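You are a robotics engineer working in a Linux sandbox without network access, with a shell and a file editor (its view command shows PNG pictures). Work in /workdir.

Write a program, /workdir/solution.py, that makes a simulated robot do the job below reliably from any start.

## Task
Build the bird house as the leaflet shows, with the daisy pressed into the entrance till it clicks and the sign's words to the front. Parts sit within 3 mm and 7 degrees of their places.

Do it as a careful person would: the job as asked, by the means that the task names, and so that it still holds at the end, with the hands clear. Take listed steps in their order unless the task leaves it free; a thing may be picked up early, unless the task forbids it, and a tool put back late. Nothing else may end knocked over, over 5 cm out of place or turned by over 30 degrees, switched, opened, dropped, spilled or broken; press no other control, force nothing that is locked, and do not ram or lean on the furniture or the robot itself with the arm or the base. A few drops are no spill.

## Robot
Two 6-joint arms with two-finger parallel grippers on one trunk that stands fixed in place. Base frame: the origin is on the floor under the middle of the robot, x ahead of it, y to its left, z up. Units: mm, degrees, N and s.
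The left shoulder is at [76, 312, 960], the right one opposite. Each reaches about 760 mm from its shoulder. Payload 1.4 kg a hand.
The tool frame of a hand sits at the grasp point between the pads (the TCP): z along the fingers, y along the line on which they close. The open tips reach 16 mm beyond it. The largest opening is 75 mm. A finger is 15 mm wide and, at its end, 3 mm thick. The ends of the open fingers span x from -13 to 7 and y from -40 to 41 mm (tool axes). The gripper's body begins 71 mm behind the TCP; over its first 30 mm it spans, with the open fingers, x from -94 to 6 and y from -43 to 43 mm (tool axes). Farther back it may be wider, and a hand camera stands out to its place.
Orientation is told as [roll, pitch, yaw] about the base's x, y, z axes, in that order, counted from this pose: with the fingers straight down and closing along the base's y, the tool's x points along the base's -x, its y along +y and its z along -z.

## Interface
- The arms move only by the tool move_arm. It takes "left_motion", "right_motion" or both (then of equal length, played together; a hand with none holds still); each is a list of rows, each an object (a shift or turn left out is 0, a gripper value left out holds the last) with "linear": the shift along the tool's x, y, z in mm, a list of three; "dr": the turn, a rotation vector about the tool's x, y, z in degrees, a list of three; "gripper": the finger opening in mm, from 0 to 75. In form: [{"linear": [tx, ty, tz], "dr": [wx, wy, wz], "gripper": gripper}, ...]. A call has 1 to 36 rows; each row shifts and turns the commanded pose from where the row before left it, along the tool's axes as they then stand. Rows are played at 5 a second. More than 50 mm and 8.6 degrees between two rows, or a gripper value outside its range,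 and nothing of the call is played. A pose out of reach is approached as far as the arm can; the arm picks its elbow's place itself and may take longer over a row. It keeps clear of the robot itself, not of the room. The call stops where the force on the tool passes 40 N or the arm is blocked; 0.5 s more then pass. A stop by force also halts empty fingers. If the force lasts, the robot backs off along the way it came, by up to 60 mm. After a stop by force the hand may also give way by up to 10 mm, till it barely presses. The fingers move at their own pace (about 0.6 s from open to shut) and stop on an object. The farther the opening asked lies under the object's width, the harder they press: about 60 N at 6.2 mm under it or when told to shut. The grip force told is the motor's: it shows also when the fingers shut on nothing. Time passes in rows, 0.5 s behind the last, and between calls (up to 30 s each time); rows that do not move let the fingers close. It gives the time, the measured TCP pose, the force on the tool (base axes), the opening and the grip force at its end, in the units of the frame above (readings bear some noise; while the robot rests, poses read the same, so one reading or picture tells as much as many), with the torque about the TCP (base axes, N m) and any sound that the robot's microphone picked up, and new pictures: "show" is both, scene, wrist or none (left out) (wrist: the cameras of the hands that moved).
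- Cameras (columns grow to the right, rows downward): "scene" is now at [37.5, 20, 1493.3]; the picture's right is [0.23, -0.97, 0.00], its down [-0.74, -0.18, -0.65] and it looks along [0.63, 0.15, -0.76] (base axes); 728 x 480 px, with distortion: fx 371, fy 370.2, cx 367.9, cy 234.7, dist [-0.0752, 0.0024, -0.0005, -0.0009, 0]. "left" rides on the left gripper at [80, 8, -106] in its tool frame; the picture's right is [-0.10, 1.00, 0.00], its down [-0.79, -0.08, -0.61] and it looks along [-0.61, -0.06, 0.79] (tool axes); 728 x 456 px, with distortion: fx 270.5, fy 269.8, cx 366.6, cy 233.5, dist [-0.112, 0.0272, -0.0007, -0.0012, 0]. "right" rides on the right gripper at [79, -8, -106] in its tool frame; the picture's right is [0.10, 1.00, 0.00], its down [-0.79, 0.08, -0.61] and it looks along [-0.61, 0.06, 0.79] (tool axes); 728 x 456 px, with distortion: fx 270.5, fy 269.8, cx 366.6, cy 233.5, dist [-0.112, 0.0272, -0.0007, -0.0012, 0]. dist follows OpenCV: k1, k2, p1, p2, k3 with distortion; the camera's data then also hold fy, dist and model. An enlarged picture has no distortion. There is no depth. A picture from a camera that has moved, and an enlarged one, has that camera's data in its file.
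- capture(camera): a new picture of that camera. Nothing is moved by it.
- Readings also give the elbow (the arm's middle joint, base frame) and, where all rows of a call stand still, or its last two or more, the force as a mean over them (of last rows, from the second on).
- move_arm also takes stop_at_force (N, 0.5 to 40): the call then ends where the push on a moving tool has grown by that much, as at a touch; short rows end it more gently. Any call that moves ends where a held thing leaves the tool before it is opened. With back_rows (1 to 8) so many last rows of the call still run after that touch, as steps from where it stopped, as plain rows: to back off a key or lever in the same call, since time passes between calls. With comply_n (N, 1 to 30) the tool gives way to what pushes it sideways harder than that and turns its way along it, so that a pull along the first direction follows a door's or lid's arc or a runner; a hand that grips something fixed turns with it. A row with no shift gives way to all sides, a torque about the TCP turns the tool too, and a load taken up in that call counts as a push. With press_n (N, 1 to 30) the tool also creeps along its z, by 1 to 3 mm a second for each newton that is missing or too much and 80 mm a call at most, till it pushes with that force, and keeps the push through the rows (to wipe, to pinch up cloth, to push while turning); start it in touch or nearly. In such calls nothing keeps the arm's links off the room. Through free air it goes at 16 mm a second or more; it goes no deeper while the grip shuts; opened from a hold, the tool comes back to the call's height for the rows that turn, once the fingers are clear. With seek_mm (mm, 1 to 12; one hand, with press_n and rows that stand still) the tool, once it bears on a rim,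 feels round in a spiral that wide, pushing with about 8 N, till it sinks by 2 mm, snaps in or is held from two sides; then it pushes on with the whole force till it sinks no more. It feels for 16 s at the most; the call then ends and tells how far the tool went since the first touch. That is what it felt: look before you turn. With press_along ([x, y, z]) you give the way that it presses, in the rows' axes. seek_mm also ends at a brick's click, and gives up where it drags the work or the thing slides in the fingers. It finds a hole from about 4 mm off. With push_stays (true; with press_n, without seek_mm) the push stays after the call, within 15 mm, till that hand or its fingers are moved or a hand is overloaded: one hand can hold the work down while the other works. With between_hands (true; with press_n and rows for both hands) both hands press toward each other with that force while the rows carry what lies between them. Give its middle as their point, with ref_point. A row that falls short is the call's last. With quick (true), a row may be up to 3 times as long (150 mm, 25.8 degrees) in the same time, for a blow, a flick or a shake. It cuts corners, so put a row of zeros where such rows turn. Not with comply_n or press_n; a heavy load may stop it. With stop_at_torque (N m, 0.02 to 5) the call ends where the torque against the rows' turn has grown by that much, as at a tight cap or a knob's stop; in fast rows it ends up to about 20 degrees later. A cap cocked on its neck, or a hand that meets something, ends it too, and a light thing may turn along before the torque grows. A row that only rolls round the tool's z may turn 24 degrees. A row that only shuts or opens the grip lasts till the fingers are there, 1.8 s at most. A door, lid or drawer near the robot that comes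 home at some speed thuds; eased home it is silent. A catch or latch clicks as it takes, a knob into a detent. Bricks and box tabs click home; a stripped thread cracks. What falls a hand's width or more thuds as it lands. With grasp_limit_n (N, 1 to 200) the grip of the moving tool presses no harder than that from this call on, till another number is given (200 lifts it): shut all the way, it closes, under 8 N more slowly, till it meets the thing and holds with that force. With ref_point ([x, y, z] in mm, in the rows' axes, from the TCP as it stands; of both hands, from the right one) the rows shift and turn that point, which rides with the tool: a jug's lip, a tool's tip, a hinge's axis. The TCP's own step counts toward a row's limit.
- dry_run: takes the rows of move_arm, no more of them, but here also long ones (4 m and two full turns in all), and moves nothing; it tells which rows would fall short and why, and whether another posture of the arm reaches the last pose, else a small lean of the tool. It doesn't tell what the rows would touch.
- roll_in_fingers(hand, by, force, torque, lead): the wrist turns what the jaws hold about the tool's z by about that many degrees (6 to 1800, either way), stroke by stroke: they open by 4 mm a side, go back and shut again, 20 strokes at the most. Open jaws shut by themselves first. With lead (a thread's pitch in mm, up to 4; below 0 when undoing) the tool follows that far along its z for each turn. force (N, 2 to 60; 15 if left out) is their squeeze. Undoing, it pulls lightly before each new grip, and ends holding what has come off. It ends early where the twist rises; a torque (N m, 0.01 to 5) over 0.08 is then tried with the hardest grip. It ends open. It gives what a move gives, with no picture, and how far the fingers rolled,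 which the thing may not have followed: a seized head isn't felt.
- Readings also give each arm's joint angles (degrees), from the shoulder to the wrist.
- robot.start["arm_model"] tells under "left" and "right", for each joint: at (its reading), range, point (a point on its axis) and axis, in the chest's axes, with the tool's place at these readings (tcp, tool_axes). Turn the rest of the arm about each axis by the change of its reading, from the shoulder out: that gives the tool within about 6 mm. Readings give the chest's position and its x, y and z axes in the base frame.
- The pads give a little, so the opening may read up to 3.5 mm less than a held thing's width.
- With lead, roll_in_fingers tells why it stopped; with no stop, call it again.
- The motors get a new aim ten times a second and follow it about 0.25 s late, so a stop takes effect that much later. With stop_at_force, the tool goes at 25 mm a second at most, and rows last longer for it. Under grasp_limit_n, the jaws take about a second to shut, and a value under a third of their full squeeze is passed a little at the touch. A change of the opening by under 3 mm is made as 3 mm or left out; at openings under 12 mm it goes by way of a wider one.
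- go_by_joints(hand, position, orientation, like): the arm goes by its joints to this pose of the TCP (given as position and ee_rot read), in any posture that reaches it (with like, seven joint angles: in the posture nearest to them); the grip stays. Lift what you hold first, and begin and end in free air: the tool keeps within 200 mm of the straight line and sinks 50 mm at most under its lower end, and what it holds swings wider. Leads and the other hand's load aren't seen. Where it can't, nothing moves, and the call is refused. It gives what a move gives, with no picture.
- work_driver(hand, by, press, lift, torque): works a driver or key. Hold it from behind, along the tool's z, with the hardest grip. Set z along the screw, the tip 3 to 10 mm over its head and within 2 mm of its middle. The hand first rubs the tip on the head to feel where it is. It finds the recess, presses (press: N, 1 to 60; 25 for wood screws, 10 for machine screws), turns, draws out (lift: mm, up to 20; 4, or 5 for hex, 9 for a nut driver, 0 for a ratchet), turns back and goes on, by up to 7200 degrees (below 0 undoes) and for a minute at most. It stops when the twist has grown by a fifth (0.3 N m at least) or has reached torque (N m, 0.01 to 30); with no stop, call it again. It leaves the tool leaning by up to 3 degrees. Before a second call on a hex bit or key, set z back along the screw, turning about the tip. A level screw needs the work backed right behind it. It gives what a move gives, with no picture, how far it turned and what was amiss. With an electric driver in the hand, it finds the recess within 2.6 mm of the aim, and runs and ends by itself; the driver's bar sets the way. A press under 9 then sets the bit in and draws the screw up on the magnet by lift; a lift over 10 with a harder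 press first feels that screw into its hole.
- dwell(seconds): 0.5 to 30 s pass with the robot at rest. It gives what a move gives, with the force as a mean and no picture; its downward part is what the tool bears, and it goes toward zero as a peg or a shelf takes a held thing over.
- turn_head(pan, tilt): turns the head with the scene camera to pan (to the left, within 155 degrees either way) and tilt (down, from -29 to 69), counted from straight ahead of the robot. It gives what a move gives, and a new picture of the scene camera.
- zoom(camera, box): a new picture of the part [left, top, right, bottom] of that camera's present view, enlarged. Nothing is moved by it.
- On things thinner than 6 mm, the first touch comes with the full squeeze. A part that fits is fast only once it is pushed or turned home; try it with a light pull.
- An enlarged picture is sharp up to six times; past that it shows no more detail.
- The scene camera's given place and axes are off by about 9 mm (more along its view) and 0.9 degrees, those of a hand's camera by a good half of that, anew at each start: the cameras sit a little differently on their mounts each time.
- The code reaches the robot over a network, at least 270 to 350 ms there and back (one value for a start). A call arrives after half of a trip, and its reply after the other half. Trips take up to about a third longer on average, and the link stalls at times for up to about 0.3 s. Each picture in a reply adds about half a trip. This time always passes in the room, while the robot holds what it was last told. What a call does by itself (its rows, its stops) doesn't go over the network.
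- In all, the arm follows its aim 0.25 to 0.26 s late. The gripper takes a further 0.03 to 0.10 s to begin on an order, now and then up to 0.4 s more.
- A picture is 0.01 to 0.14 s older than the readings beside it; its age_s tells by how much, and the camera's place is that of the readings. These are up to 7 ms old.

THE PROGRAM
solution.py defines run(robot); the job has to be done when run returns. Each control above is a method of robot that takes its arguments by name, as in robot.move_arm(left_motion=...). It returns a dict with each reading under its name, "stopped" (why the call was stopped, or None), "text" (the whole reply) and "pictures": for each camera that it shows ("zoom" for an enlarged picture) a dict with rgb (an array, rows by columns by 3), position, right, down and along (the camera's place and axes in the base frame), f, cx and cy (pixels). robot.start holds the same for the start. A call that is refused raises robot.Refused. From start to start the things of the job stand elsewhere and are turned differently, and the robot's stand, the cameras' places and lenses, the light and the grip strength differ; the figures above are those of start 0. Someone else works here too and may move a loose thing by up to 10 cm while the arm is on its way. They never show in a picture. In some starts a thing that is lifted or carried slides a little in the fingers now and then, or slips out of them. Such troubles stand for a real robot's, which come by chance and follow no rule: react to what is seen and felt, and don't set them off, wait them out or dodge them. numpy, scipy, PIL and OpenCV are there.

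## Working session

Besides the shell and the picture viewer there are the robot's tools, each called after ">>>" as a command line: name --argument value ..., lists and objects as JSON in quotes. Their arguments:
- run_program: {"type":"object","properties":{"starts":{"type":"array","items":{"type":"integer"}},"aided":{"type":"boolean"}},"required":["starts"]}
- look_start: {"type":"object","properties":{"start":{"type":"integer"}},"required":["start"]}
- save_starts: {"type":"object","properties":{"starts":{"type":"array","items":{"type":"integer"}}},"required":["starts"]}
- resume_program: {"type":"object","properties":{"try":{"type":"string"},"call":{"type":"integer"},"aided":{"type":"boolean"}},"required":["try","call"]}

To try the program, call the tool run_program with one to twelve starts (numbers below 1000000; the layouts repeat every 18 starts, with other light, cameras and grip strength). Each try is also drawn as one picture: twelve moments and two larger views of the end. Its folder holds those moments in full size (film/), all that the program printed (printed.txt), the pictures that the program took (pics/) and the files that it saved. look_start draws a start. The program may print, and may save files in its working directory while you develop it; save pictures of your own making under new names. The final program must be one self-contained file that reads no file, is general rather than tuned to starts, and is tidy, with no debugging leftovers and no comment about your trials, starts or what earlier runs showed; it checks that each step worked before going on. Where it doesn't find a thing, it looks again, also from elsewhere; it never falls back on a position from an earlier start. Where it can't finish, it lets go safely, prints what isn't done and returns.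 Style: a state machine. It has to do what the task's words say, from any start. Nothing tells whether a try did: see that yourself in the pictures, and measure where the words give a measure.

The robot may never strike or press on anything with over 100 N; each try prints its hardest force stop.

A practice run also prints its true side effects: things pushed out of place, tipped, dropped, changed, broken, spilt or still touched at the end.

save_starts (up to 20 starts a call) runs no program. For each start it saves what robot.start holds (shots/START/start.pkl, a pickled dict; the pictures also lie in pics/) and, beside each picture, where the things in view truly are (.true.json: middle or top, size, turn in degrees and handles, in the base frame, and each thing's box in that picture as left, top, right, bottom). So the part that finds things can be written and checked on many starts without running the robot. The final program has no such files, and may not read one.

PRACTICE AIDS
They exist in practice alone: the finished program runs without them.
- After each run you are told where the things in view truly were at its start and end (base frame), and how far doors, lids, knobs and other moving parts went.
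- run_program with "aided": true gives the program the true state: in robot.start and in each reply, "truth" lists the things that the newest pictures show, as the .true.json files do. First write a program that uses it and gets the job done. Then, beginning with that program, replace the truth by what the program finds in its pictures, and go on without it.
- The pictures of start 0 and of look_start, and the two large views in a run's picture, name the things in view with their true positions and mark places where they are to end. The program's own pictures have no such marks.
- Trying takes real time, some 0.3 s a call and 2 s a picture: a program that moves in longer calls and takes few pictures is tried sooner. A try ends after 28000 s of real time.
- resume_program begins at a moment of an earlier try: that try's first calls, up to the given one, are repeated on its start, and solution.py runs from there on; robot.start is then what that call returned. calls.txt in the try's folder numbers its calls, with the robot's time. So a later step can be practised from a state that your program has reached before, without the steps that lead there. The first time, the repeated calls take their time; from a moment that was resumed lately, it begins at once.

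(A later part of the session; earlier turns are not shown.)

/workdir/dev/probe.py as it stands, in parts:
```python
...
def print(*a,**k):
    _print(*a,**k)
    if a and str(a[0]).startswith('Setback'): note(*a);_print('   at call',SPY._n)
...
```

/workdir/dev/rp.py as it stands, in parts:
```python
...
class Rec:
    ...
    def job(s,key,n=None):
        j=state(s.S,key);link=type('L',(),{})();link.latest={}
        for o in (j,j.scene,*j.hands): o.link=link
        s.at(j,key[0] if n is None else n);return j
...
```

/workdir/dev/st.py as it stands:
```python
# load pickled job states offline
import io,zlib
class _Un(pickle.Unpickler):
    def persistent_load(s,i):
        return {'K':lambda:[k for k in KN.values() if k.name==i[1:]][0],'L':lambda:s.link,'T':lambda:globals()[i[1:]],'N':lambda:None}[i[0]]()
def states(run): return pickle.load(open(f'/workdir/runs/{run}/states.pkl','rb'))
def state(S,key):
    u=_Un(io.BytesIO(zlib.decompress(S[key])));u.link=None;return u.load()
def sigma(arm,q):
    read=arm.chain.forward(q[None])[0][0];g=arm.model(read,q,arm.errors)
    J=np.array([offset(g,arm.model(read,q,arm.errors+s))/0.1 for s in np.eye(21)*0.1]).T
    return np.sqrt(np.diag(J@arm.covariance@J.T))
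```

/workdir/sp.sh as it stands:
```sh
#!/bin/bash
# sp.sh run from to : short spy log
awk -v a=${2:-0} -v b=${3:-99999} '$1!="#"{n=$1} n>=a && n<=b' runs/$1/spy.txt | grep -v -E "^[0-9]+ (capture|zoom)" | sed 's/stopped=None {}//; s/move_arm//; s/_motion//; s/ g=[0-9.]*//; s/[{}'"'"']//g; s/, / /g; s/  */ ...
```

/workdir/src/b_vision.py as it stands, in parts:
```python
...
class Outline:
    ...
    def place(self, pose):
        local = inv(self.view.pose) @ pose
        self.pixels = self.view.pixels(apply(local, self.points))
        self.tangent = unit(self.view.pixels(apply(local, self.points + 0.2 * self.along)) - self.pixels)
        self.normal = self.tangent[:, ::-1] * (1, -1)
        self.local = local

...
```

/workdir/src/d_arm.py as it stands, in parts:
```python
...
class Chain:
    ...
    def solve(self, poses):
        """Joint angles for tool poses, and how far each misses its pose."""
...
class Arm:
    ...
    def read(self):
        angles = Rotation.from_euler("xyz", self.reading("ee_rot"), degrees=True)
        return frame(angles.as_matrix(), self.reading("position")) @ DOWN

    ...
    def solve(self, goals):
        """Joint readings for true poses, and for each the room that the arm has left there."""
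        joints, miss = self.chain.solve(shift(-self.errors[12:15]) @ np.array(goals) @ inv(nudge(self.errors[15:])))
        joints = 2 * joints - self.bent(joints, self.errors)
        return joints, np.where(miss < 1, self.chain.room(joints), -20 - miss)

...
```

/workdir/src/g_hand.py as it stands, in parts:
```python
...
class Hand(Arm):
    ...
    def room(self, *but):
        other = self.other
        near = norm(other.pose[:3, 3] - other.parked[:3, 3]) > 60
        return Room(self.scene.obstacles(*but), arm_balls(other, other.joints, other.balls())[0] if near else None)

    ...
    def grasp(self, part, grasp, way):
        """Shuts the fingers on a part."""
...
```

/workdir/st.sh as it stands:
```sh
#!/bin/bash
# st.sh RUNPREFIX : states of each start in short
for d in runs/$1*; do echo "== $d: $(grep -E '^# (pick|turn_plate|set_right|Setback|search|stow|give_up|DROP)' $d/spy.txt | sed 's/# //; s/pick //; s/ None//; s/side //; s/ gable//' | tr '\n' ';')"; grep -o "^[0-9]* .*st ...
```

```bash
cd /workdir; cat > dev/t60.py <<'E'
exec(open('/workdir/dev/rp.py').read())
R=Rec('034_start114');key=[k for k in R.keys if k[0]<=499][-1];print(key);j=R.job(key);h=j.hands[1]
print(h.chain.range, j.plan.cost,j.plan.place.cost,j.plan.grasp.cost)
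for p in R.PL:
    if p[1]=='right' and 494<=p[0]<=520:
        q=p[4];qa=h.chain.solve([p[2]])[0][0] if p[2].shape==(4,4) else None
        print(p[0],q.round(1),h.chain.room(q[None]).round(1),'aim',qa.round(1),h.chain.room(qa[None]).round(1))
E
python dev/t60.py; cat dev/spy.py
```

```text
(498, 'insert')
[[-148.  173.]
 [ -88.  118.]
 [   2.  175.]
 [ -88.   88.]
 [   2.  178.]
 [-118.  118.]] 5.330804828262959 1.3965512826391853 1.268041381743977
494 [ -20.2    9.5  119.6   61.5   69.6 -112.9] [5.1] aim [ -20.4   10.   119.1   61.3   69.7 -113.3] [4.7]
496 [ 49.6  62.4  32.6  71.9  75.1 -41. ] [4.2] aim [ 49.2  61.3  34.6  70.8  74.8 -41.3] [5.6]
499 [ 49.4  60.5  39.1  67.4  74.5 -41.5] [9.1] aim [ 49.1  59.6  40.4  66.5  74.6 -41.8] [10.2]
500 [ 49.3  60.2  41.8  65.   74.5 -41.6] [11.6] aim [ 49.1  59.4  43.   64.1  74.6 -41.8] [12.6]
503 [ 50.2  71.3  16.7  80.9  77.6 -41.3] [-6.4] aim [ 50.2  73.   13.7  82.5  77.9 -41.4] [-8.4]
504 [ 50.2  68.8  25.2  75.8  77.6 -41.3] [-0.9] aim [ 50.2  69.8  22.6  77.   77.9 -41.4] [-2.3]
507 [ 50.3  70.2  18.5  80.1  77.6 -41.3] [-5.4] aim [ 50.3  69.8  19.4  79.5  77.6 -41.3] [-4.8]
508 [ 50.4  71.8  16.2  80.8  77.7 -41.2] [-6.4] aim [ 50.4  70.9  18.   79.9  77.7 -41.3] [-5.3]
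509 [ 50.6  73.8  15.7  80.7  78.1 -41.2] [-6.7] aim [ 50.6  74.5  13.8  81.3  78.2 -41.2] [-7.4]
512 [ 50.6  71.1  20.   79.4  78.3 -41.3] [-4.9] aim [ 50.6  71.2  19.8  79.4  78.2 -41.3] [-5.]
513 [ 50.7  69.7  23.1  76.7  78.1 -41.1] [-1.9] aim [ 50.6  70.3  21.9  77.4  77.9 -41.3] [-2.8]
514 [ 50.7  69.5  24.   76.   78.1 -41.1] [-1.2] aim [ 50.6  69.4  24.3  75.8  77.9 -41.3] [-1.]
517 [ 50.5  73.3  16.9  79.7  77.7 -41.6] [-5.6] aim [ 50.4  72.8  18.6  78.9  77.4 -41.8] [-4.7]
518 [ 50.5  71.   21.3  77.3  77.7 -41.6] [-2.8] aim [ 50.4  71.8  21.2  77.2  77.4 -41.8] [-2.8]
519 [ 50.6  71.4  15.8  81.1  77.7 -41.6] [-6.7] aim [ 50.4  75.7   8.9  85.3  77.4 -41.8] [-11.7]
520 [ 50.6  71.   20.7  78.7  77.7 -41.6] [-4.2] aim [ 50.4  74.4  13.7  81.9  77.4 -41.8] [-8.]


import pickle, time, sys, traceback
np.set_printoptions(precision=2,suppress=True,linewidth=170)
LOG=[]
class Spy:
    def __init__(s,robot):
        s._r=robot;s.start=robot.start;s.Refused=robot.Refused;s._n=globals().get('CALL0',0);s._f=open('spy.txt','w');s.truth=robot.start.get('truth');s._t=0
    def __getattr__(s,name):
        def f(**k):
            r=getattr(s._r,name)(**k);s._n+=1
            if r.get('truth'): s.truth=r['truth']
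            h='left' if 'left_motion' in k or k.get('camera')=='left' or k.get('hand')=='left' else 'right'
            extra=[l for l in r['text'].split('\n') if not l.startswith(('time_s','left','right','chest','head pan'))]
            line=f"{s._n} {name} "+str({a:(len(b) if 'motion' in a else b) for a,b in k.items()})
            if 'left_position' in r:
                s._t=r['time_s']
                line+=f" t={r['time_s']} p={r[h+'_position']} r={r[h+'_ee_rot']} f={r[h+'_force']} gap={r[h+'_finger_gap']} g={r[h+'_grip_force']}"
                odd=[a for a in r if not a.startswith(('time_s','left','right','chest','head pan','text','pictures','truth','stopped'))]
                line+=f" stopped={r['stopped']} "+str({a:r[a] for a in odd})+' | '.join(extra)[:300]
            if 'reach' in r['text']: line+=' TEXT '+' | '.join(l for l in r['text'].split('\n') if 'reach' in l)[:600]
            s._f.write(line+'\n');s._f.flush()
            return r
        return f
_run=run
def run(robot):
    global SPY
    SPY=Spy(robot)
    try: _run(SPY)
    except Exception: traceback.print_exc(file=sys.stdout)
    pickle.dump(LOG,open('log.pkl','wb'));pickle.dump((STATES,PLAYS),open('states.pkl','wb'))
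    print('cpu',time.process_time(),'calls',SPY._n,'t',SPY._t)
```

View /workdir/start0/pics/000_scene.png

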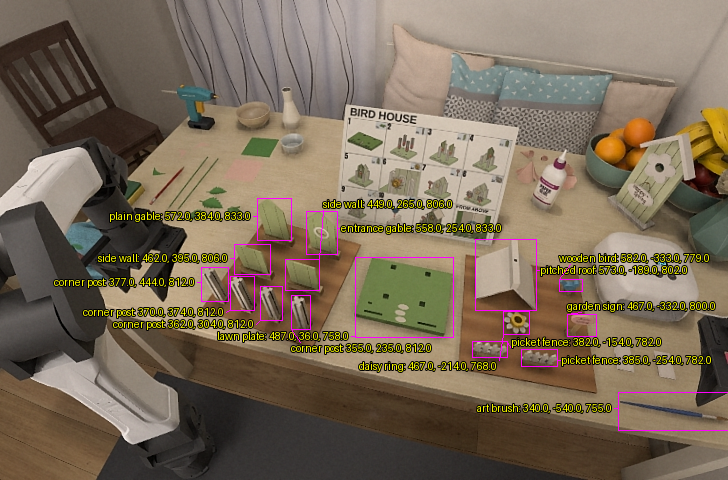

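```bash
cd /workdir; ls runs/035_start17/ runs/035_start17/film
```

```text
runs/035_start17/:
calls.txt
film
film.png
log.pkl
pics
printed.txt
solution.py
spy.txt
states.pkl
vision.txt

runs/035_start17/film:
00_0s.png
01_39s.png
02_101s.png
03_144s.png
04_223s.png
05_286s.png
06_424s.png
07_578s.png
08_654s.png
09_730s.png
10_752s.png
11_766s.png
```

```bash
cd /workdir; cat src/b_vision.py | sed -n 60,243p; cat dev/probe.py | head -80
```

```text
class Outline:
    """The edge points of a shape that a view shows, with the way in which they move in it."""

    def __init__(self, view, shape, pose, cover=(), only=None):
        self.view = view
        local = inv(view.pose) @ pose
        eye = inv(local)[:3, 3]
        sight = unit(eye - shape.points)
        facing = (shape.normals * sight[:, None]).sum(2)
        keep = (facing.max(1) > 0.02) & ~(shape.rounded & (facing.min(1) > 0))
        rim = np.cross(sight, shape.along)
        keep &= norm(rim) > 0.15
        seen = apply(local, shape.points)
        keep &= view.inside(view.pixels(seen)) & (seen[:, 2] > 20)
        if only is not None:
            keep &= only(shape.points)
        index = np.flatnonzero(keep)
        lifted = shape.points[index] + 0.12 * shape.normals[index].sum(1) + 0.3 * sight[index]
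        shown = ~shape.hides(np.eye(4), eye, lifted)
        lifted = apply(pose, lifted)
        for other, other_pose in cover:
            shown &= ~other.hides(other_pose, view.pose[:3, 3], lifted)
        index = index[shown]
        rim = unit(rim) * np.sign((rim * shape.normals.sum(1)).sum(1, keepdims=True))
        self.points = (shape.cores + shape.fillet * rim)[index]
        self.share, self.along = shape.share[index], shape.along[index]
        self.place(pose)

    def place(self, pose):
        local = inv(self.view.pose) @ pose
        self.pixels = self.view.pixels(apply(local, self.points))
        self.tangent = unit(self.view.pixels(apply(local, self.points + 0.2 * self.along)) - self.pixels)
        self.normal = self.tangent[:, ::-1] * (1, -1)
        self.local = local

    def moves(self, pose):
        """How far each point moves across its edge when the shape goes to another pose."""
        pixels = self.view.pixels(apply(inv(self.view.pose) @ pose, self.points))
        return ((pixels - self.pixels) * self.normal).sum(1)

    def profile(self, reach, blur, step=1.0):
        """The strength of an edge at each distance across each point."""
        steps = np.arange(-round(reach / step) - 1, round(reach / step) + 2) * step
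        across = self.pixels[:, None] + steps[:, None] * self.normal[:, None]
        image = self.view.soft(blur)
        rgb = sum(self.view.sample(image, across + k * blur * self.tangent[:, None]) for k in (-2, 0, 2)) / 3
        level = rgb.mean(1, keepdims=True) if reach < 16 else rgb[:, 1:-1]
        strength = norm((rgb[:, 2:] - rgb[:, :-2]) / level @ TONES) / (2 * step) * np.hypot(blur, 0.9) * 2.5
        return steps[1:-1], strength * self.view.inside(across[:, 1:-1], 1)

    def match(self, reach, blur):
        """For each point the distance to the likeliest edge, and how clear that edge is (0 to 1)."""
        step = max(0.5, blur / 2)
        steps, strength = self.profile(reach + step, blur, step)
        left, mid, right = strength[:, :-2], strength[:, 1:-1], strength[:, 2:]
        clear = mid ** 2 / (mid ** 2 + FAINT_EDGE ** 2)
        merit = ((mid >= left) & (mid > right)) * clear * mid ** 0.25 * np.exp(-(steps[1:-1] / reach) ** 2)
        rows, best = np.arange(len(mid)), merit.argmax(1)
        left, mid, right = left[rows, best], mid[rows, best], right[rows, best]
        fine = (0.5 * (left - right) / np.minimum(left - 2 * mid + right, -1e-9)).clip(-1, 1)
        return steps[1:-1][best] + fine * step, clear[rows, best] * (merit[rows, best] > 0)


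FAINT_EDGE = 0.07


class Fit:
    """Fits unknowns so that shapes meet the edges in pictures.

    Each item is (view, shape, a function from the unknowns to the shape's pose, what may cover it, which points
    count). The spread tells how far each unknown may lie from zero.
    """

    def __init__(self, items, spread):
        self.items = [tuple(item) + ((), None)[len(item) - 3:] for item in items]
        self.spread = np.array(spread, float)
        self.value = np.zeros(len(self.spread))
        self.support, self.shown, self.merit = 0.0, 0.0, -1.0

    def outlines(self):
        found = [(Outline(view, shape, pose(self.value), cover, only), pose)
                 for view, shape, pose, cover, only in self.items]
        return [(outline, pose) for outline, pose in found if len(outline.points)]

    def slopes(self, outlines):
        steps = np.diag(np.minimum(self.spread, 1.0) * 0.02)
        return np.concatenate([np.array([outline.moves(pose(self.value + step)) / step.sum() for step in steps]).T
                               for outline, pose in outlines])

    def search(self, trials, blur):
        """Goes to that one of many changes of the unknowns at which most edges are met."""
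        outlines = self.outlines()
        if not outlines:
            return self
        pick = slice(None, None, 1 + sum(len(o.points) for o, _ in outlines) // 500)
        moves = np.float32(self.slopes(outlines)[pick]) @ np.float32(trials).T / (blur / 2)
        reach = min(int(np.abs(moves).max()) + 1, 300)
        strength = np.concatenate([o.profile(reach * blur / 2, blur, blur / 2)[1] for o, _ in outlines])[pick]
        share = np.concatenate([o.share for o, _ in outlines])[pick]
        clear = strength / (strength + 3 * FAINT_EDGE)
        clear = (clear - cv2.blur(clear, (21, 1))) * share[:, None]
        columns = (moves + reach + 0.5).astype(int).clip(0, 2 * reach)
        merit = np.take_along_axis(clear, columns, 1).sum(0) / share.sum()
        merit -= 0.002 * (((self.value + trials) / self.spread) ** 2).sum(1)
        self.value, self.merit = self.value + trials[merit.argmax()], merit.max()
        return self

    def refine(self, reaches=(8, 5, 3, 2, 2)):
        for reach in reaches:
            outlines = self.outlines()
            if not outlines:
                self.support, self.shown = 0.0, 0.0
                return self
            blur = 0.8 if reach < 4 else 1.4 if reach < 10 else 2.4
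            gap, clear = np.concatenate([o.match(reach, blur) for o, _ in outlines], 1)
            share = np.concatenate([o.share for o, _ in outlines])
            slopes = self.slopes(outlines)
            change = np.zeros(len(self.value))
            for scale in reach * np.array([1.0, 0.6, 0.4, 0.3, 0.3]):
                rest = gap - slopes @ change
                weight = share * clear / (1 + (rest / scale) ** 2) ** 2 / (2 * scale) ** 2
                normal = slopes.T @ (slopes * weight[:, None]) + np.diag(self.spread ** -2)
                change = np.linalg.solve(normal, slopes.T @ (weight * gap) - self.value / self.spread ** 2)
            self.value = self.value + change
            met = share * clear * (np.abs(gap - slopes @ change) < 1.0)
            self.support, self.shown = met.sum() / max(share.sum(), 20), share.sum()
        return self


def grid(*axes):
    """All combinations of values; each axis is (half its range, its step), or None for zero alone."""
    ranges = [[0.0] if axis is None else np.arange(-round(axis[0] / axis[1]), round(axis[0] / axis[1]) + 1) * axis[1]
              for axis in axes]
    return np.stack(np.meshgrid(*ranges, indexing="ij"), -1).reshape(-1, len(axes))


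Sighting = collections.namedtuple("Sighting", "pose support shown")


def locate(views, shape, guesses, spread, span=None, cover=(), axes=None):
    """Fits a shape near a guessed pose, or near the best of several.

    It shifts and turns in the given axes, or else about its middle. The span is the grid that is searched in the
    first view; further views add detail.
    """
    def begin(guess):
        pivot = shift(apply(guess, shape.middle)) if axes is None else axes
        local = inv(pivot) @ guess
        fit = Fit([(views[0], shape, lambda v: pivot @ nudge(v) @ local, cover)], spread)
        return fit.search(trials, 2.0) if span else fit

    def finish(fit):
        fit.refine((10, 7, 5, 3, 2) if span else (5, 3, 2))
        fit.items = [(view, *fit.items[0][1:]) for view in views]
        fit.refine((5, 3, 2, 2) if len(views) > 1 else (2,))
        return Sighting(fit.items[0][2](fit.value), fit.support, fit.shown)

    trials = grid(*span) if span else None
    fits = sorted(map(begin, np.reshape(guesses, (-1, 4, 4))), key=lambda fit: -fit.merit)
    return max(map(finish, fits[:4]), key=lambda seen: seen.support)


def better(likely, other, margin=0.1):
    """The likelier of two sightings, unless the other fits clearly better."""
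    return other if other.support > likely.support + margin else likely


def across(view, pose, reach, step, swing, turn_step):
    """The span of shifts across the line of sight to a pose, and of turns about the upright."""
    along = np.abs(np.reshape(pose, (-1, 4, 4))[0, :3, 3] - view.pose[:3, 3]).argmax()
    return *[None if axis == along else (reach, step) for axis in range(3)], None, None, (swing, turn_step)


def locate_widely(view, shape, pose, doubt, cover):
    """Fits a plate or a board that may be 40 mm and 6 degrees from the pose, times the doubt."""
    spread = np.array((20, 20, 12, 4, 4, 5)) * doubt
    guesses = [shift(step * doubt) @ pose for step in grid((28, 28), (28, 28), (12, 12))]
    seen = locate([view], shape, guesses, spread, across(view, pose, *np.array((14, 2, 6, 2)) * doubt), cover)
    if seen.support > 0.8:
        return seen
    guesses = [seen.pose @ nudge(step * doubt) for step in grid(None, None, (6, 6), (3, 3), (3, 3), None)]
    return better(seen, locate([view], shape, guesses, spread / 2, across(view, pose, 6, 1, 3, 1), cover), 0)


import pickle, base64, io, os, zlib
KN={'corner post':A_POST,'side wall':A_WALL,'plain gable':A_GABLE,'entrance gable':AN_ENTRANCE,'daisy ring':A_DAISY,'garden sign':A_SIGN,'picket fence':A_FENCE,'pitched roof':A_ROOF,'wooden bird':A_BIRD}
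NAMES={id(k.shape):k.name for k in KN.values()};NAMES.update({id(v):k for k,v in BASES.items()})
_locate=locate
_vis=open('vision.txt','w')
def locate(views,shape,pose,spread,span=None,cover=(),axes=None):
    s=_locate(views,shape,pose,spread,span,cover,axes);pose=min(np.reshape(pose,(-1,4,4)),key=lambda p:norm(offset(p,s.pose)))
    _vis.write(f"{SPY._n} {NAMES.get(id(shape),'house')} sup={s.support:.2f} n={s.shown:.0f} d={offset(pose,s.pose)} at={s.pose[:3,3].round(1)} yaw={yaw_of(s.pose):.1f} up={s.pose[2,2]:.2f}\n");_vis.flush()
    LOG.append((SPY._n,NAMES.get(id(shape),'house'),[(getattr(v,'call',None),v.pose) for v in views],pose,s.pose,s.support,axes))
    return s
_vinit=View.__init__
def _vi(self,picture): _vinit(self,picture);self.call=SPY._n
View.__init__=_vi
def note(*a): SPY._f.write('# '+' '.join(map(str,a))+'\n');SPY._f.flush()
_play=Arm.play
PLAYS=[]
def _p(s,*a,**k):
    r=_play(s,*a,**k);PLAYS.append((SPY._n,s.name,s.aim,s.read,s.joints,s.force,np.array(s.reading('ft_torque'))));return r
Arm.play=_p
def report(sc):
    print('bases',{k:(v[:2,3].round(1).tolist(),round(float(yaw_of(v)),1)) for k,v in sc.bases.items()})
    for p in sc.parts:
        T=sc.pose_of(p)
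        print('  ',p.kind.name,p.step,None if T is None else (apply(T,p.kind.shape.middle).round(1),round(float(yaw_of(T)),1),round(float(np.degrees(np.arccos(min(1,T[2,2])))),1)))

class _Pk(pickle.Pickler):
    def persistent_id(s,o):
        if isinstance(o,Kind): return 'K'+o.name
        if isinstance(o,Link): return 'L'
        if isinstance(o,type) and globals().get(o.__name__) is o: return 'T'+o.__name__
        if isinstance(o,np.ndarray) and o.size>20000: return 'N'
class _Un(pickle.Unpickler):
    def persistent_load(s,i):
        return {'K':lambda:[k for k in KN.values() if k.name==i[1:]][0],'L':lambda:s.link,'T':lambda:globals()[i[1:]],'N':lambda:None}[i[0]]()
def save_state(job,name):
    b=io.BytesIO();_Pk(b).dump(job);STATES[SPY._n,name]=zlib.compress(b.getvalue())
STATES={};RESUME=None
def resumed(robot):
    name,blob=RESUME;u=_Un(io.BytesIO(zlib.decompress(base64.b64decode(blob))));u.link=Link(robot);job=u.load();job.scene.chart=None
    if 'left_position' not in u.link.latest: u.link.call('dwell',seconds=0.5)
    return job,getattr(job,name)
def _wrap(name):
    f=getattr(Job,name)
    def g(s):
        note(name,s.part and s.part.kind.name,s.plan and s.plan.goal.step,*([f'{s.plan.arm.name[0].upper()}{s.plan.grasp.width:.0f}/{s.plan.grasp.tilt}'] if s.plan else []));save_state(s,name);return f(s)
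    g.__name__=name;setattr(Job,name,g)
for _n,_f in list(vars(Job).items()):
    if callable(_f) and _f.__code__.co_argcount==1 and _n!='run': _wrap(_n)
_sp=Hand.sight_place
def _sight_place(s,plan,base):
    b,g=_sp(s,plan,base);P=s.pose@s.hold;k=s.part.kind
    note('  mouth',(apply(inv(g)@P,k.mouth)-k.mouth-(0,0,plan.goal.sink)).round(1).tolist(),'rot',rotvec(inv(g)@P).round(1),'lag',offset(s.read,s.aim).round(1)[:3]);return b,g
Hand.sight_place=_sight_place
_ld=Hand.lead
def _lead(s,goal,c):
    r=_ld(s,goal,c)
    if c[-1][2]<0: note('  rub' if len(c)>9 else '  lead',round(c[-1][2],1),'->',offset(goal,s.pose@s.hold).round(1))
    return r
Hand.lead=_lead
_fl=Hand.felt
def _felt(s,goal,sink,touches):
    g=_fl(s,goal,sink,touches)
    if touches: note('  felt',str(offset(goal,g)[:3].round(1).tolist()).replace(' ',''))
    return g
Hand.felt=_felt
_ph=Hand.push_home
def _push(s,goal,*a):
    try: _ph(s,goal,*a)
    finally: note('  push_home',offset(goal,s.pose@s.hold).round(1))
Hand.push_home=_push
_ss=Hand.sight_seat
def _seat(s,part,plan):
    r=_ss(s,part,plan);note('  seat',r is not None and (seated(part.kind,plan.goal.slot,r),offset(nearest_twin(part.kind,plan.goal.slot,r),r).round(1)));return r
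Hand.sight_seat=_seat
_print=print
def print(*a,**k):
    _print(*a,**k)
    if a and str(a[0]).startswith('Setback'): note(*a);_print('   at call',SPY._n)
```

```bash
cd /workdir; ./st.sh 035; for r in 035_start9 035_start17 035_start5; do echo $r; grep -n -E "DROP|Setback" runs/$r/spy.txt | head -4; done
```

```text
== runs/035_start0: post 3 L20/20;turn_plate post;post 0 L20/30;post 1 L20/20;DROP post 9 at [428. 296. 863.];Setback: the post has slipped from the fingers.;post 1 L20/30;Setback: the post cannot be brought to its place.;Setback: the post cannot be brought to its place.;Setback: the post cannot be brought to its place.;Setback: the post cannot be brought to its place.;Setback: the post cannot be brought to its place.;Setback: the post cannot be brought to its place.;Setback: the post cannot be brought to its place.;Setback: the post cannot be brought to its place.;give_up post;

== runs/035_start10: post 3 L20/30;turn_plate post;post 0 L20/30;post 1 L20/20;post 2 L20/30;DROP post 9 at [414. 361. 828.];Setback: the post has slipped from the fingers.;Setback: the post cannot be brought to its place.;Setback: the post cannot be brought to its place.;Setback: the post cannot be brought to its place.;Setback: the post cannot be brought to its place.;Setback: the post cannot be brought to its place.;Setback: the post cannot be brought to its place.;Setback: the post cannot be brought to its place.;give_up post;

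== runs/035_start13: post 2 L20/20;DROP post 4 at [299.  99. 814.];Setback: the post has slipped from the fingers.;post 2 L20/30;turn_plate post;post 0 L20/40;post 1 L20/30;post L20/-100;Setback: the post is not where it was.;post L20/-110;Setback: the post cannot be brought to its place.;Setback: the post cannot be brought to its place.;Setback: the post cannot be brought to its place.;Setback: the post cannot be brought to its place.;Setback: the post cannot be brought to its place.;Setback: the post cannot be brought to its place.;give_up post;

== runs/035_start16: post 3 L20/20;DROP post 9 at [366.  34. 827.];Setback: the post has slipped from the fingers.;post 3 L20/30;turn_plate post;post 0 R20/-50;post 1 L20/20;post 2 L20/30;wall 4 L71/40;wall 5 L71/35;plain 6 L71/40;Setback: the plate or board is not where it was.;entrance 7 L71/40;DROP entrance 9 at [469. 101. 869.];Setback: the entrance has slipped from the fingers.;Setback: the entrance cannot be brought to its place.;Setback: the entrance cannot be brought to its place.;Setback: the entrance cannot be brought to its place.;Setback: the entrance cannot be brought to its place.;Setback: the entrance cannot be brought to its place.;Setback: the entrance cannot be brought to its place.;Setback: the entrance cannot be brought to its place.;give_up entrance;
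436:thud 
== runs/035_start17: post 3 L20/20;turn_plate post;post 0 L20/20;post 1 L20/20;post 2 L20/30;DROP post 4 at [268. 412. 823.];Setback: the post has slipped from the fingers.;post L20/-110;post L20/-70;post 2 L20/20;wall 4 L71/35;DROP wall 1 at [351. 261. 793.];Setback: the wall has slipped from the fingers.;wall 4 L71/40;search wall;Setback: the wall cannot be brought to its place.;Setback: the wall cannot be brought to its place.;Setback: the wall cannot be brought to its place.;Setback: the wall cannot be brought to its place.;Setback: the wall cannot be brought to its place.;Setback: the wall cannot be brought to its place.;Setback: the wall cannot be brought to its place.;give_up wall;

== runs/035_start2: post 2 L20/30;turn_plate post;turn_plate post;post 0 L20/30;post 1 L20/30;post 3 L20/30;DROP post 9 at [457. 361. 801.];Setback: the post has slipped from the fingers.;post 3 L20/-40;Setback: the post is not where it was.;Setback: the post cannot be brought to its place.;Setback: the post cannot be brought to its place.;Setback: the post cannot be brought to its place.;Setback: the post cannot be brought to its place.;Setback: the post cannot be brought to its place.;Setback: the post cannot be brought to its place.;give_up post;

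== runs/035_start5: post 3 L20/20;turn_plate post;post 0 L20/30;DROP post 2 at [325. 348. 809.];Setback: the post has slipped from the fingers.;post 0 L20/40;post 1 L20/20;search post;search post;search post;search post;search post;search post;search post;search post;search post;search post;Setback: the post cannot be brought to its place.;Setback: the post cannot be brought to its place.;Setback: the post cannot be brought to its place.;give_up post;
123:thud, thud 
== runs/035_start9: post 3 L20/30;turn_plate post;post 0 L20/30;DROP post 4 at [423. 179. 815.];Setback: the post has slipped from the fingers.;post 0 L20/40;post 1 L20/20;Setback: the post cannot be brought to its place.;Setback: the post cannot be brought to its place.;Setback: the post cannot be brought to its place.;Setback: the post cannot be brought to its place.;Setback: the post cannot be brought to its place.;Setback: the post cannot be brought to its place.;Setback: the post cannot be brought to its place.;Setback: the post cannot be brought to its place.;give_up post;

035_start9
164:# DROP post 4 at [423. 179. 815.]
167:# Setback: the post has slipped from the fingers.
337:# Setback: the post cannot be brought to its place.
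345:# Setback: the post cannot be brought to its place.
035_start17
258:# DROP post 4 at [268. 412. 823.]
261:# Setback: the post has slipped from the fingers.
438:# DROP side wall 1 at [351. 261. 793.]
441:# Setback: the side wall has slipped from the fingers.
035_start5
151:# DROP post 2 at [325. 348. 809.]
154:# Setback: the post has slipped from the fingers.
551:# Setback: the post cannot be brought to its place.
558:# Setback: the post cannot be brought to its place.
```

```bash
cd /workdir; for r in 035_start9:4 035_start17:1; do echo $r; done; ./sp.sh 035_start9 90 112 120 | head -30; grep -E " post " runs/035_start9/vision.txt | awk '$1>=95 && $1<=112' | cut -c1-150; ./sp.sh 035_start17 285 330 120 | head -50; grep -E "wall" runs/035_start17/vision.txt | awk '$1>=285' | cut -c1-150 | head -60
```

```text
035_start9:4
035_start17:1
90 left: 5 t=169.2 p=[196.6 526.9 1019.2] r=[0.0 -4.8 54.9] f=[2.9 2.9 3.1] gap=28.2 
91 turn_head pan: 0 tilt: 52 t=170.5 p=[195.8 -526.4 1019.5] r=[-0.2 -4.9 -55.3] f=[0.5 -0.7 0.2] gap=74.7 
# choose post None
# plan_righting post None
# turn_plate post None
95 left: 36 t=181.4 p=[461.5 146.5 942.1] r=[3.0 -22.5 16.1] f=[-2.4 1.6 -0.9] gap=34.2 
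96 left: 12 t=184.6 p=[413.2 -33.0 888.5] r=[-1.3 -28.1 7.0] f=[-1.4 1.9 -0.1] gap=34.2 
99 left: 3 t=187.1 p=[423.4 -35.9 874.5] r=[-1.6 -28.8 6.8] f=[0.8 0.1 1.0] gap=34.2 
100 left: 6 t=189.1 p=[437.7 -33.7 850.0] r=[-1.4 -29.3 6.4] f=[0.1 0.0 1.3] gap=34.2 
101 left: 1 t=190.1 p=[437.3 -34.3 849.0] r=[-1.4 -29.3 6.3] f=[-1.9 -0.2 1.3] gap=34.2 
102 left: 1 t=191.3 p=[437.2 -34.5 848.5] r=[-1.4 -29.1 6.3] f=[-1.6 0.5 -0.1] gap=19.2 
103 left: 36 stop_at_force: 20 t=199.5 p=[406.1 26.6 848.5] r=[-2.6 -31.8 -65.5] f=[-2.2 0.9 2.9] gap=19.2 
104 left: 16 stop_at_force: 20 t=203.5 p=[412.8 57.0 849.8] r=[-0.1 -34.1 -91.1] f=[4.2 -2.5 0.8] gap=19.2 
106 left: 5 t=206.0 p=[408.2 71.1 851.5] r=[0.9 -34.7 -92.9] f=[2.0 -2.8 -0.5] gap=19.2 
108 left: 1 t=207.7 p=[406.4 72.1 851.8] r=[1.6 -34.9 -93.5] f=[1.7 -3.4 0.2] gap=19.2 
110 left: 6 t=210.5 p=[405.2 67.8 849.8] r=[1.8 -34.4 -90.9] f=[3.5 0.3 1.1] gap=19.2 
111 left: 1 t=211.5 p=[405.6 68.9 849.8] r=[1.9 -34.2 -90.5] f=[2.4 -0.5 1.0] gap=19.2 
112 left: 1 t=212.5 p=[406.1 69.7 849.5] r=[1.9 -34.2 -90.5] f=[1.3 -1.1 -0.4] gap=19.2 
98 post sup=0.76 n=109 d=[ 0.67  0.13  0.39  0.43 -0.53 -0.69] at=[431.7 -50.  767.1] yaw=5.7 up=1.00
98 post sup=0.76 n=102 d=[ 0.55  0.15 -0.05  0.47 -0.06 -0.83] at=[431.6 -50.  766.6] yaw=5.5 up=1.00
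285 left: 4 t=549.6 p=[410.2 -16.7 874.0] r=[-1.8 -21.1 1.7] f=[-0.8 -0.6 0.0] gap=19.2 
# mouth [[0.9 -2.2 11.4]] rot [-0.1 -0.2 -0.4] lag [ 1.3 -0.5 4.5]
288 left: 2 t=552.1 p=[408.7 -15.4 873.2] r=[-1.6 -20.7 2.3] f=[-3.4 2.5 -1.2] gap=19.2 
289 left: 4 t=553.7 p=[409.1 -15.7 866.2] r=[-1.8 -20.9 2.3] f=[-0.8 -0.5 1.1] gap=19.2 
# mouth [[-0.4 -1.3 3.4]] rot [-0.1 0. 0.2] lag [0.7 0.4 4.8]
292 left: 4 t=556.6 p=[409.7 -14.6 860.4] r=[-1.8 -21.1 1.9] f=[0.4 -0.3 0.3] gap=19.2 
# lead -2.6 -> [ 0.4 -0.2 -2.4 -0.1 -0.2 -0.2]
293 left: 2 t=557.8 p=[409.8 -14.9 859.0] r=[-1.8 -21.1 1.8] f=[-0.5 0.4 0.6] gap=19.2 
# lead -5.5 -> [ 0.5 -0.5 -3.8 -0.1 -0.2 -0.3]
294 left: 2 t=559.0 p=[409.6 -15.0 853.6] r=[-1.7 -21.0 1.8] f=[-2.1 1.9 0.0] gap=19.2 
295 left: 2 t=560.3 p=[410.2 -14.8 851.4] r=[-1.7 -21.0 1.8] f=[-0.4 -0.4 1.6] gap=19.2 
296 left: 2 t=561.5 p=[410.2 -14.9 851.3] r=[-1.7 -21.1 1.8] f=[-0.2 -0.8 3.3] gap=19.2 
297 left: 5 t=563.4 p=[409.5 -14.8 850.3] r=[-1.8 -21.1 1.8] f=[-0.5 -0.5 6.6] gap=19.2 
298 left: 6 t=565.4 p=[409.5 -15.0 851.4] r=[-1.8 -21.1 1.8] f=[1.8 -1.8 1.1] gap=19.2 
# push_home [ 0.2 -0.5 -0.4 -0.1 -0.1 -0.3]
# release post 2 L20/20
299 left: 1 t=566.6 p=[409.4 -14.2 850.1] r=[-1.7 -21.1 1.8] f=[0.9 -0.2 0.9] gap=28.3 
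300 left: 8 t=569.1 p=[393.0 -13.9 885.8] r=[-1.4 -20.4 1.5] f=[-0.1 0.5 -1.5] gap=28.3 
# check post 2 L20/20
# seat (np.True_ array([ 0.2 0.3 -0.4 -0. 0.2 -0.2]))
# survey post 2 L20/20
303 left: 36 t=578.5 p=[317.5 472.2 998.9] r=[1.8 -7.9 41.4] f=[2.5 0.9 0.2] gap=28.3 
304 left: 11 t=581.5 p=[197.0 527.6 1021.2] r=[-0.1 -5.3 54.8] f=[1.3 1.0 1.2] gap=28.3 
305 turn_head pan: 0 tilt: 52 t=582.8 p=[194.1 -523.9 1019.9] r=[0.0 -5.4 -55.1] f=[-0.6 0.8 -0.5] gap=74.9 
# choose post None
# plan_righting post None
# pick side wall 4 L71/35
309 left: 31 t=592.1 p=[358.7 250.3 901.2] r=[-0.7 -35.8 1.8] f=[0.5 -0.6 1.0] gap=74.9 
312 left: 3 t=594.8 p=[365.6 251.0 883.1] r=[-1.4 -36.1 1.4] f=[-0.1 0.6 1.2] gap=74.9 
313 left: 1 t=595.8 p=[365.2 251.2 881.8] r=[-1.4 -36.1 1.4] f=[0.2 0.6 0.8] gap=74.9 
314 left: 1 t=596.8 p=[364.1 252.0 879.4] r=[-1.3 -35.7 1.4] f=[0.5 -0.4 0.5] gap=74.9 
315 left: 1 t=597.9 p=[364.2 252.8 879.8] r=[-1.3 -35.7 1.5] f=[-0.9 0.4 0.3] gap=74.9 
316 left: 1 t=598.9 p=[364.2 251.7 879.6] r=[-1.3 -35.7 1.5] f=[-0.3 -1.3 0.4] gap=74.9 
317 left: 1 t=599.9 p=[364.3 252.7 880.2] r=[-1.3 -35.9 2.0] f=[1.4 -0.8 -1.3] gap=74.9 
318 left: 6 t=601.9 p=[371.4 250.7 858.1] r=[-1.3 -36.0 1.5] f=[-0.1 1.1 0.3] gap=74.9 
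319 left: 1 t=602.9 p=[371.0 251.2 857.3] r=[-1.3 -36.0 1.5] f=[-0.5 0.1 0.9] gap=74.9 
320 left: 1 t=603.9 p=[370.4 251.7 856.5] r=[-1.3 -36.0 1.5] f=[4.0 -1.5 -0.8] gap=74.9 
321 left: 1 t=605.7 p=[370.5 251.5 856.5] r=[-1.2 -36.1 1.4] f=[-0.3 0.1 0.5] gap=69.6 
322 left: 6 t=607.9 p=[367.3 252.4 887.2] r=[-1.0 -35.3 1.2] f=[-0.2 -0.1 -2.4] gap=69.6 
# steady side wall 4 L71/35
# carry side wall 4 L71/35
323 left: 1 t=609.0 p=[362.0 252.9 893.4] r=[-1.0 -35.4 1.1] f=[-1.7 0.2 -1.4] gap=69.6 
# DROP side wall 1 at [351. 261. 793.]
324 left: 2 t=610.4 p=[361.5 253.1 893.1] r=[-1.0 -35.3 1.2] f=[-0.4 0.1 -0.7] gap=74.9 
325 left: 1 t=611.8 p=[362.1 253.3 893.7] r=[-1.0 -35.5 1.2] f=[0.5 -0.1 -0.5] gap=0.0 
# Setback: the side wall has slipped from the fingers.
# recover side wall 4 L71/35
# survey side wall 4 L71/35
326 left: 30 t=618.7 p=[196.6 525.2 1020.6] r=[-0.1 -4.9 54.9] f=[1.3 1.0 1.1] gap=0.0 
327 turn_head pan: 0 tilt: 52 t=620.0 p=[194.1 -523.9 1019.9] r=[0.0 -5.4 -55.1] f=[-0.5 0.1 -0.3] gap=74.9 
307 side wall sup=0.87 n=45 d=[ 0.04 -0.05 -0.01 -0.02 -0.02  0.  ] at=[353.2 389.8 755.9] yaw=-89.5 up=1.00
311 side wall sup=0.62 n=39 d=[-0.45  0.21  0.15  0.26  0.59 -0.84] at=[360.6 259.1 756.2] yaw=89.6 up=1.00
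311 side wall sup=0.68 n=39 d=[ 1.2   0.31  0.2   0.27 -0.49  0.84] at=[360.5 260.8 756.2] yaw=91.3 up=1.00
311 side wall sup=0.53 n=40 d=[ 0.45  3.32 -1.36  0.02 -0.41  0.79] at=[357.5 260.  760.7] yaw=91.2 up=1.00
330 side wall sup=0.11 n=48 d=[-1.52  0.69  0.03 -0.03  0.02  0.59] at=[355.1 261.9 756. ] yaw=-89.0 up=1.00
331 side wall sup=0.40 n=61 d=[-6.08 -0.04 -4.71  0.01  6.1  -0.02] at=[327.6 256.6 758. ] yaw=81.1 up=-0.00
331 side wall sup=0.41 n=61 d=[ 0.03  0.01 -0.2  -0.01 -0.05 -0.01] at=[327.4 256.7 758. ] yaw=81.1 up=0.00
331 side wall sup=0.39 n=39 d=[-4.77 -0.71  4.46  0.46  5.44 -0.43] at=[427.3 241.2 757.3] yaw=-99.6 up=-0.01
332 side wall sup=0.38 n=61 d=[-3.59  0.01 -7.67 -0.01  0.32  0.02] at=[336.8 282.2 758. ] yaw=0.3 up=0.00
332 side wall sup=0.35 n=61 d=[-0.73 -0.04 -0.04 -0.01  0.16 -0.02] at=[336.  282.2 758. ] yaw=0.5 up=0.00
332 side wall sup=0.36 n=56 d=[ 3.41  1.49  7.32  1.08  0.19 -0.58] at=[336.9 181.8 759.5] yaw=-179.8 up=-0.02
333 side wall sup=0.20 n=55 d=[-3.07 -0.   -0.8  -0.    4.03  0.  ] at=[376.9 249.6 758. ] yaw=79.0 up=0.00
333 side wall sup=0.23 n=55 d=[-0.72  0.01  0.25  0.    2.14 -0.01] at=[377.  248.8 758. ] yaw=81.2 up=-0.00
333 side wall sup=0.21 n=44 d=[-2.67 -0.48 -0.61 -0.41  3.75 -0.42] at=[377.2 249.9 757.5] yaw=78.7 up=0.01
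334 side wall sup=0.16 n=53 d=[-1.85  0.01 -0.33  0.    3.67  0.  ] at=[425.3 326.9 758. ] yaw=-41.3 up=-0.00
334 side wall sup=0.18 n=52 d=[ 3.2   0.05 -1.3   0.01 -1.89 -0.  ] at=[428.5 325.8 758.1] yaw=-43.2 up=-0.00
334 side wall sup=0.18 n=48 d=[-2.79  0.95  0.98  0.44  2.2  -0.85] at=[358.3 253.4 759. ] yaw=137.2 up=-0.01
335 side wall sup=0.36 n=61 d=[ 5.32  0.01  1.03 -0.01 -8.88 -0.02] at=[327.1 256.6 758. ] yaw=81.1 up=0.00
335 side wall sup=0.36 n=61 d=[ 0.04  0.02  0.31 -0.01 -0.05 -0.02] at=[327.4 256.6 758. ] yaw=81.1 up=0.00
335 side wall sup=0.39 n=58 d=[ 5.26 -0.24  0.79 -0.55 -9.12 -1.02] at=[326.9 256.6 757.8] yaw=80.9 up=0.01
336 side wall sup=0.31 n=61 d=[ 1.91 -0.03  5.97 -0.02  0.42 -0.  ] at=[339.3 283.4 758. ] yaw=0.4 up=0.00
336 side wall sup=0.34 n=61 d=[-3.03 -0.03  1.14 -0.01 -0.07  0.02] at=[336.2 282.3 758. ] yaw=0.3 up=0.00
336 side wall sup=0.34 n=50 d=[-0.17 -0.73  6.15  0.37  1.89 -0.45] at=[337.2 283.2 757.3] yaw=1.9 up=-0.01
337 side wall sup=0.22 n=55 d=[-3.7  -0.02  0.42 -0.    4.65 -0.02] at=[380.9 248.7 758. ] yaw=79.6 up=0.00
337 side wall sup=0.23 n=55 d=[-0.51  0.01  0.33  0.    1.45 -0.01] at=[381.1 248.1 758. ] yaw=81.1 up=-0.00
337 side wall sup=0.23 n=34 d=[-3.83 -1.31 -1.08 -0.84  5.06 -1.09] at=[417.2 206.9 756.7] yaw=170.0 up=0.01
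338 side wall sup=0.18 n=59 d=[ 2.55  0.05  9.89  0.01  7.48 -0.01] at=[344.  305.9 758. ] yaw=82.5 up=-0.00
338 side wall sup=0.21 n=59 d=[ 3.5   0.03  0.88  0.01 -2.89  0.  ] at=[345.3 309.2 758.1] yaw=79.6 up=-0.00
338 side wall sup=0.17 n=59 d=[ 1.32  1.68  9.3   0.41  7.94 -0.3 ] at=[343.1 304.8 759.7] yaw=82.9 up=-0.01
342 side wall sup=0.88 n=39 d=[ 1.07 -0.17  0.29 -0.25 -0.05 -0.15] at=[353.8 391.3 755.8] yaw=90.4 up=1.00
342 side wall sup=0.88 n=39 d=[ 1.13 -0.16  0.29 -0.25 -0.08 -0.16] at=[353.8 391.3 755.8] yaw=90.4 up=1.00
350 side wall sup=0.84 n=66 d=[-0.34  0.88 -0.55  0.27  0.12  0.46] at=[435.7   0.2 897.3] yaw=0.6 up=1.00
350 side wall sup=0.85 n=66 d=[-0.34  0.87 -0.56  0.22  0.12  0.47] at=[435.7   0.2 897.3] yaw=0.6 up=1.00
354 side wall sup=0.86 n=67 d=[-0.34  0.91 -0.52  0.27  0.12  0.45] at=[441.1  -4.8 877.4] yaw=0.4 up=1.00
354 side wall sup=0.87 n=67 d=[-0.34  0.89 -0.52  0.21  0.12  0.46] at=[441.1  -4.8 877.4] yaw=0.4 up=1.00
358 side wall sup=0.89 n=67 d=[-0.35  0.86 -0.55  0.23  0.14  0.42] at=[439.4  -3.7 868.7] yaw=0.1 up=1.00
358 side wall sup=0.91 n=67 d=[-0.35  0.86 -0.56  0.18  0.13  0.44] at=[439.4  -3.7 868.7] yaw=0.1 up=1.00
376 side wall sup=0.69 n=49 d=[ 0.5   0.27 -0.1  -0.72  0.41 -0.4 ] at=[440.4  -4.7 766.9] yaw=-0.4 up=1.00
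382 side wall sup=0.10 n=48 d=[-1.03  0.48  0.03 -0.01  0.   -1.39] at=[354.7 261.4 756. ] yaw=-91.0 up=1.00
383 side wall sup=0.12 n=34 d=[ 0.42  0.03  1.41 -0.    0.22  0.  ] at=[366.2 382.8 758. ] yaw=90.2 up=0.00
383 side wall sup=0.15 n=34 d=[ 0.17  0.01  0.42 -0.01 -0.05  0.  ] at=[366.7 383.  758. ] yaw=90.2 up=0.00
383 side wall sup=0.11 n=36 d=[ 0.13  0.26  1.18 -0.57  0.08 -0.15] at=[366.  382.5 758.3] yaw=90.1 up=0.01
384 side wall sup=0.36 n=48 d=[-3.65 -0.06 -2.51 -0.01  0.02  0.01] at=[458.9  38.9 767.9] yaw=0.0 up=0.00
384 side wall sup=0.36 n=48 d=[-0.02  0.01 -0.03 -0.    0.    0.01] at=[458.8  38.9 768. ] yaw=0.0 up=0.00
384 side wall sup=0.43 n=37 d=[-2.62 -1.57 -2.4  -0.21 -0.08 -0.18] at=[459.9  38.8 766.4] yaw=-0.1 up=0.00
385 side wall sup=0.15 n=45 d=[-0.86 -0.02 -1.24  0.    0.74 -0.  ] at=[367.3 405.2 758. ] yaw=135.7 up=-0.00
385 side wall sup=0.15 n=45 d=[-0.02  0.   -0.11  0.   -0.1  -0.  ] at=[367.2 405.1 758. ] yaw=135.6 up=-0.00
385 side wall sup=0.12 n=37 d=[-0.94 -1.13 -1.42 -0.17  0.96 -0.11] at=[367.2 405.  756.9] yaw=136.0 up=0.00
386 side wall sup=0.09 n=46 d=[-2.88 -0.02  0.95  0.    2.69 -0.  ] at=[392.  406.7 758. ] yaw=-12.3 up=-0.00
386 side wall sup=0.11 n=45 d=[-2.57 -0.04  1.41 -0.01  2.11 -0.01] at=[389.1 405.9 758. ] yaw=-10.2 up=0.00
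386 side wall sup=0.10 n=34 d=[-0.26 -0.36 -0.99  0.58  1.87  0.53] at=[369.1 309.3 757.6] yaw=166.9 up=-0.01
387 side wall sup=0.29 n=61 d=[-4.01 -0.12  4.82 -0.01  4.57  0.02] at=[426.7 240.5 757.9] yaw=-100.4 up=0.00
387 side wall sup=0.41 n=61 d=[-0.54 -0.01  0.68 -0.    1.52  0.02] at=[426.1 241.1 758. ] yaw=-98.9 up=0.00
387 side wall sup=0.37 n=39 d=[-3.77 -1.12 -3.59  0.61  5.04  0.12] at=[329.3 258.6 756.9] yaw=80.0 up=-0.01
388 side wall sup=0.33 n=61 d=[-1.26 -0.03 -5.97  0.02  0.4   0.  ] at=[338.6 183.4 758. ] yaw=-179.6 up=-0.00
388 side wall sup=0.35 n=61 d=[-0.11 -0.01 -1.14  0.01 -0.05  0.  ] at=[338.7 182.3 758. ] yaw=-179.7 up=-0.00
388 side wall sup=0.31 n=52 d=[-1.92 -1.58 -5.85 -0.74  1.14 -0.34] at=[339.3 183.5 756.4] yaw=-178.9 up=0.01
389 side wall sup=0.20 n=55 d=[-2.88  0.   -1.23  0.    3.28  0.01] at=[376.5 249.9 758. ] yaw=78.3 up=0.00
389 side wall sup=0.23 n=55 d=[-0.84  0.03  0.97  0.    2.84 -0.01] at=[377.3 248.8 758. ] yaw=81.1 up=-0.00
389 side wall sup=0.20 n=35 d=[-2.68 -0.79 -1.9  -0.24  3.57  0.16] at=[375.9 250.2 757.2] yaw=78.6 up=0.00
```

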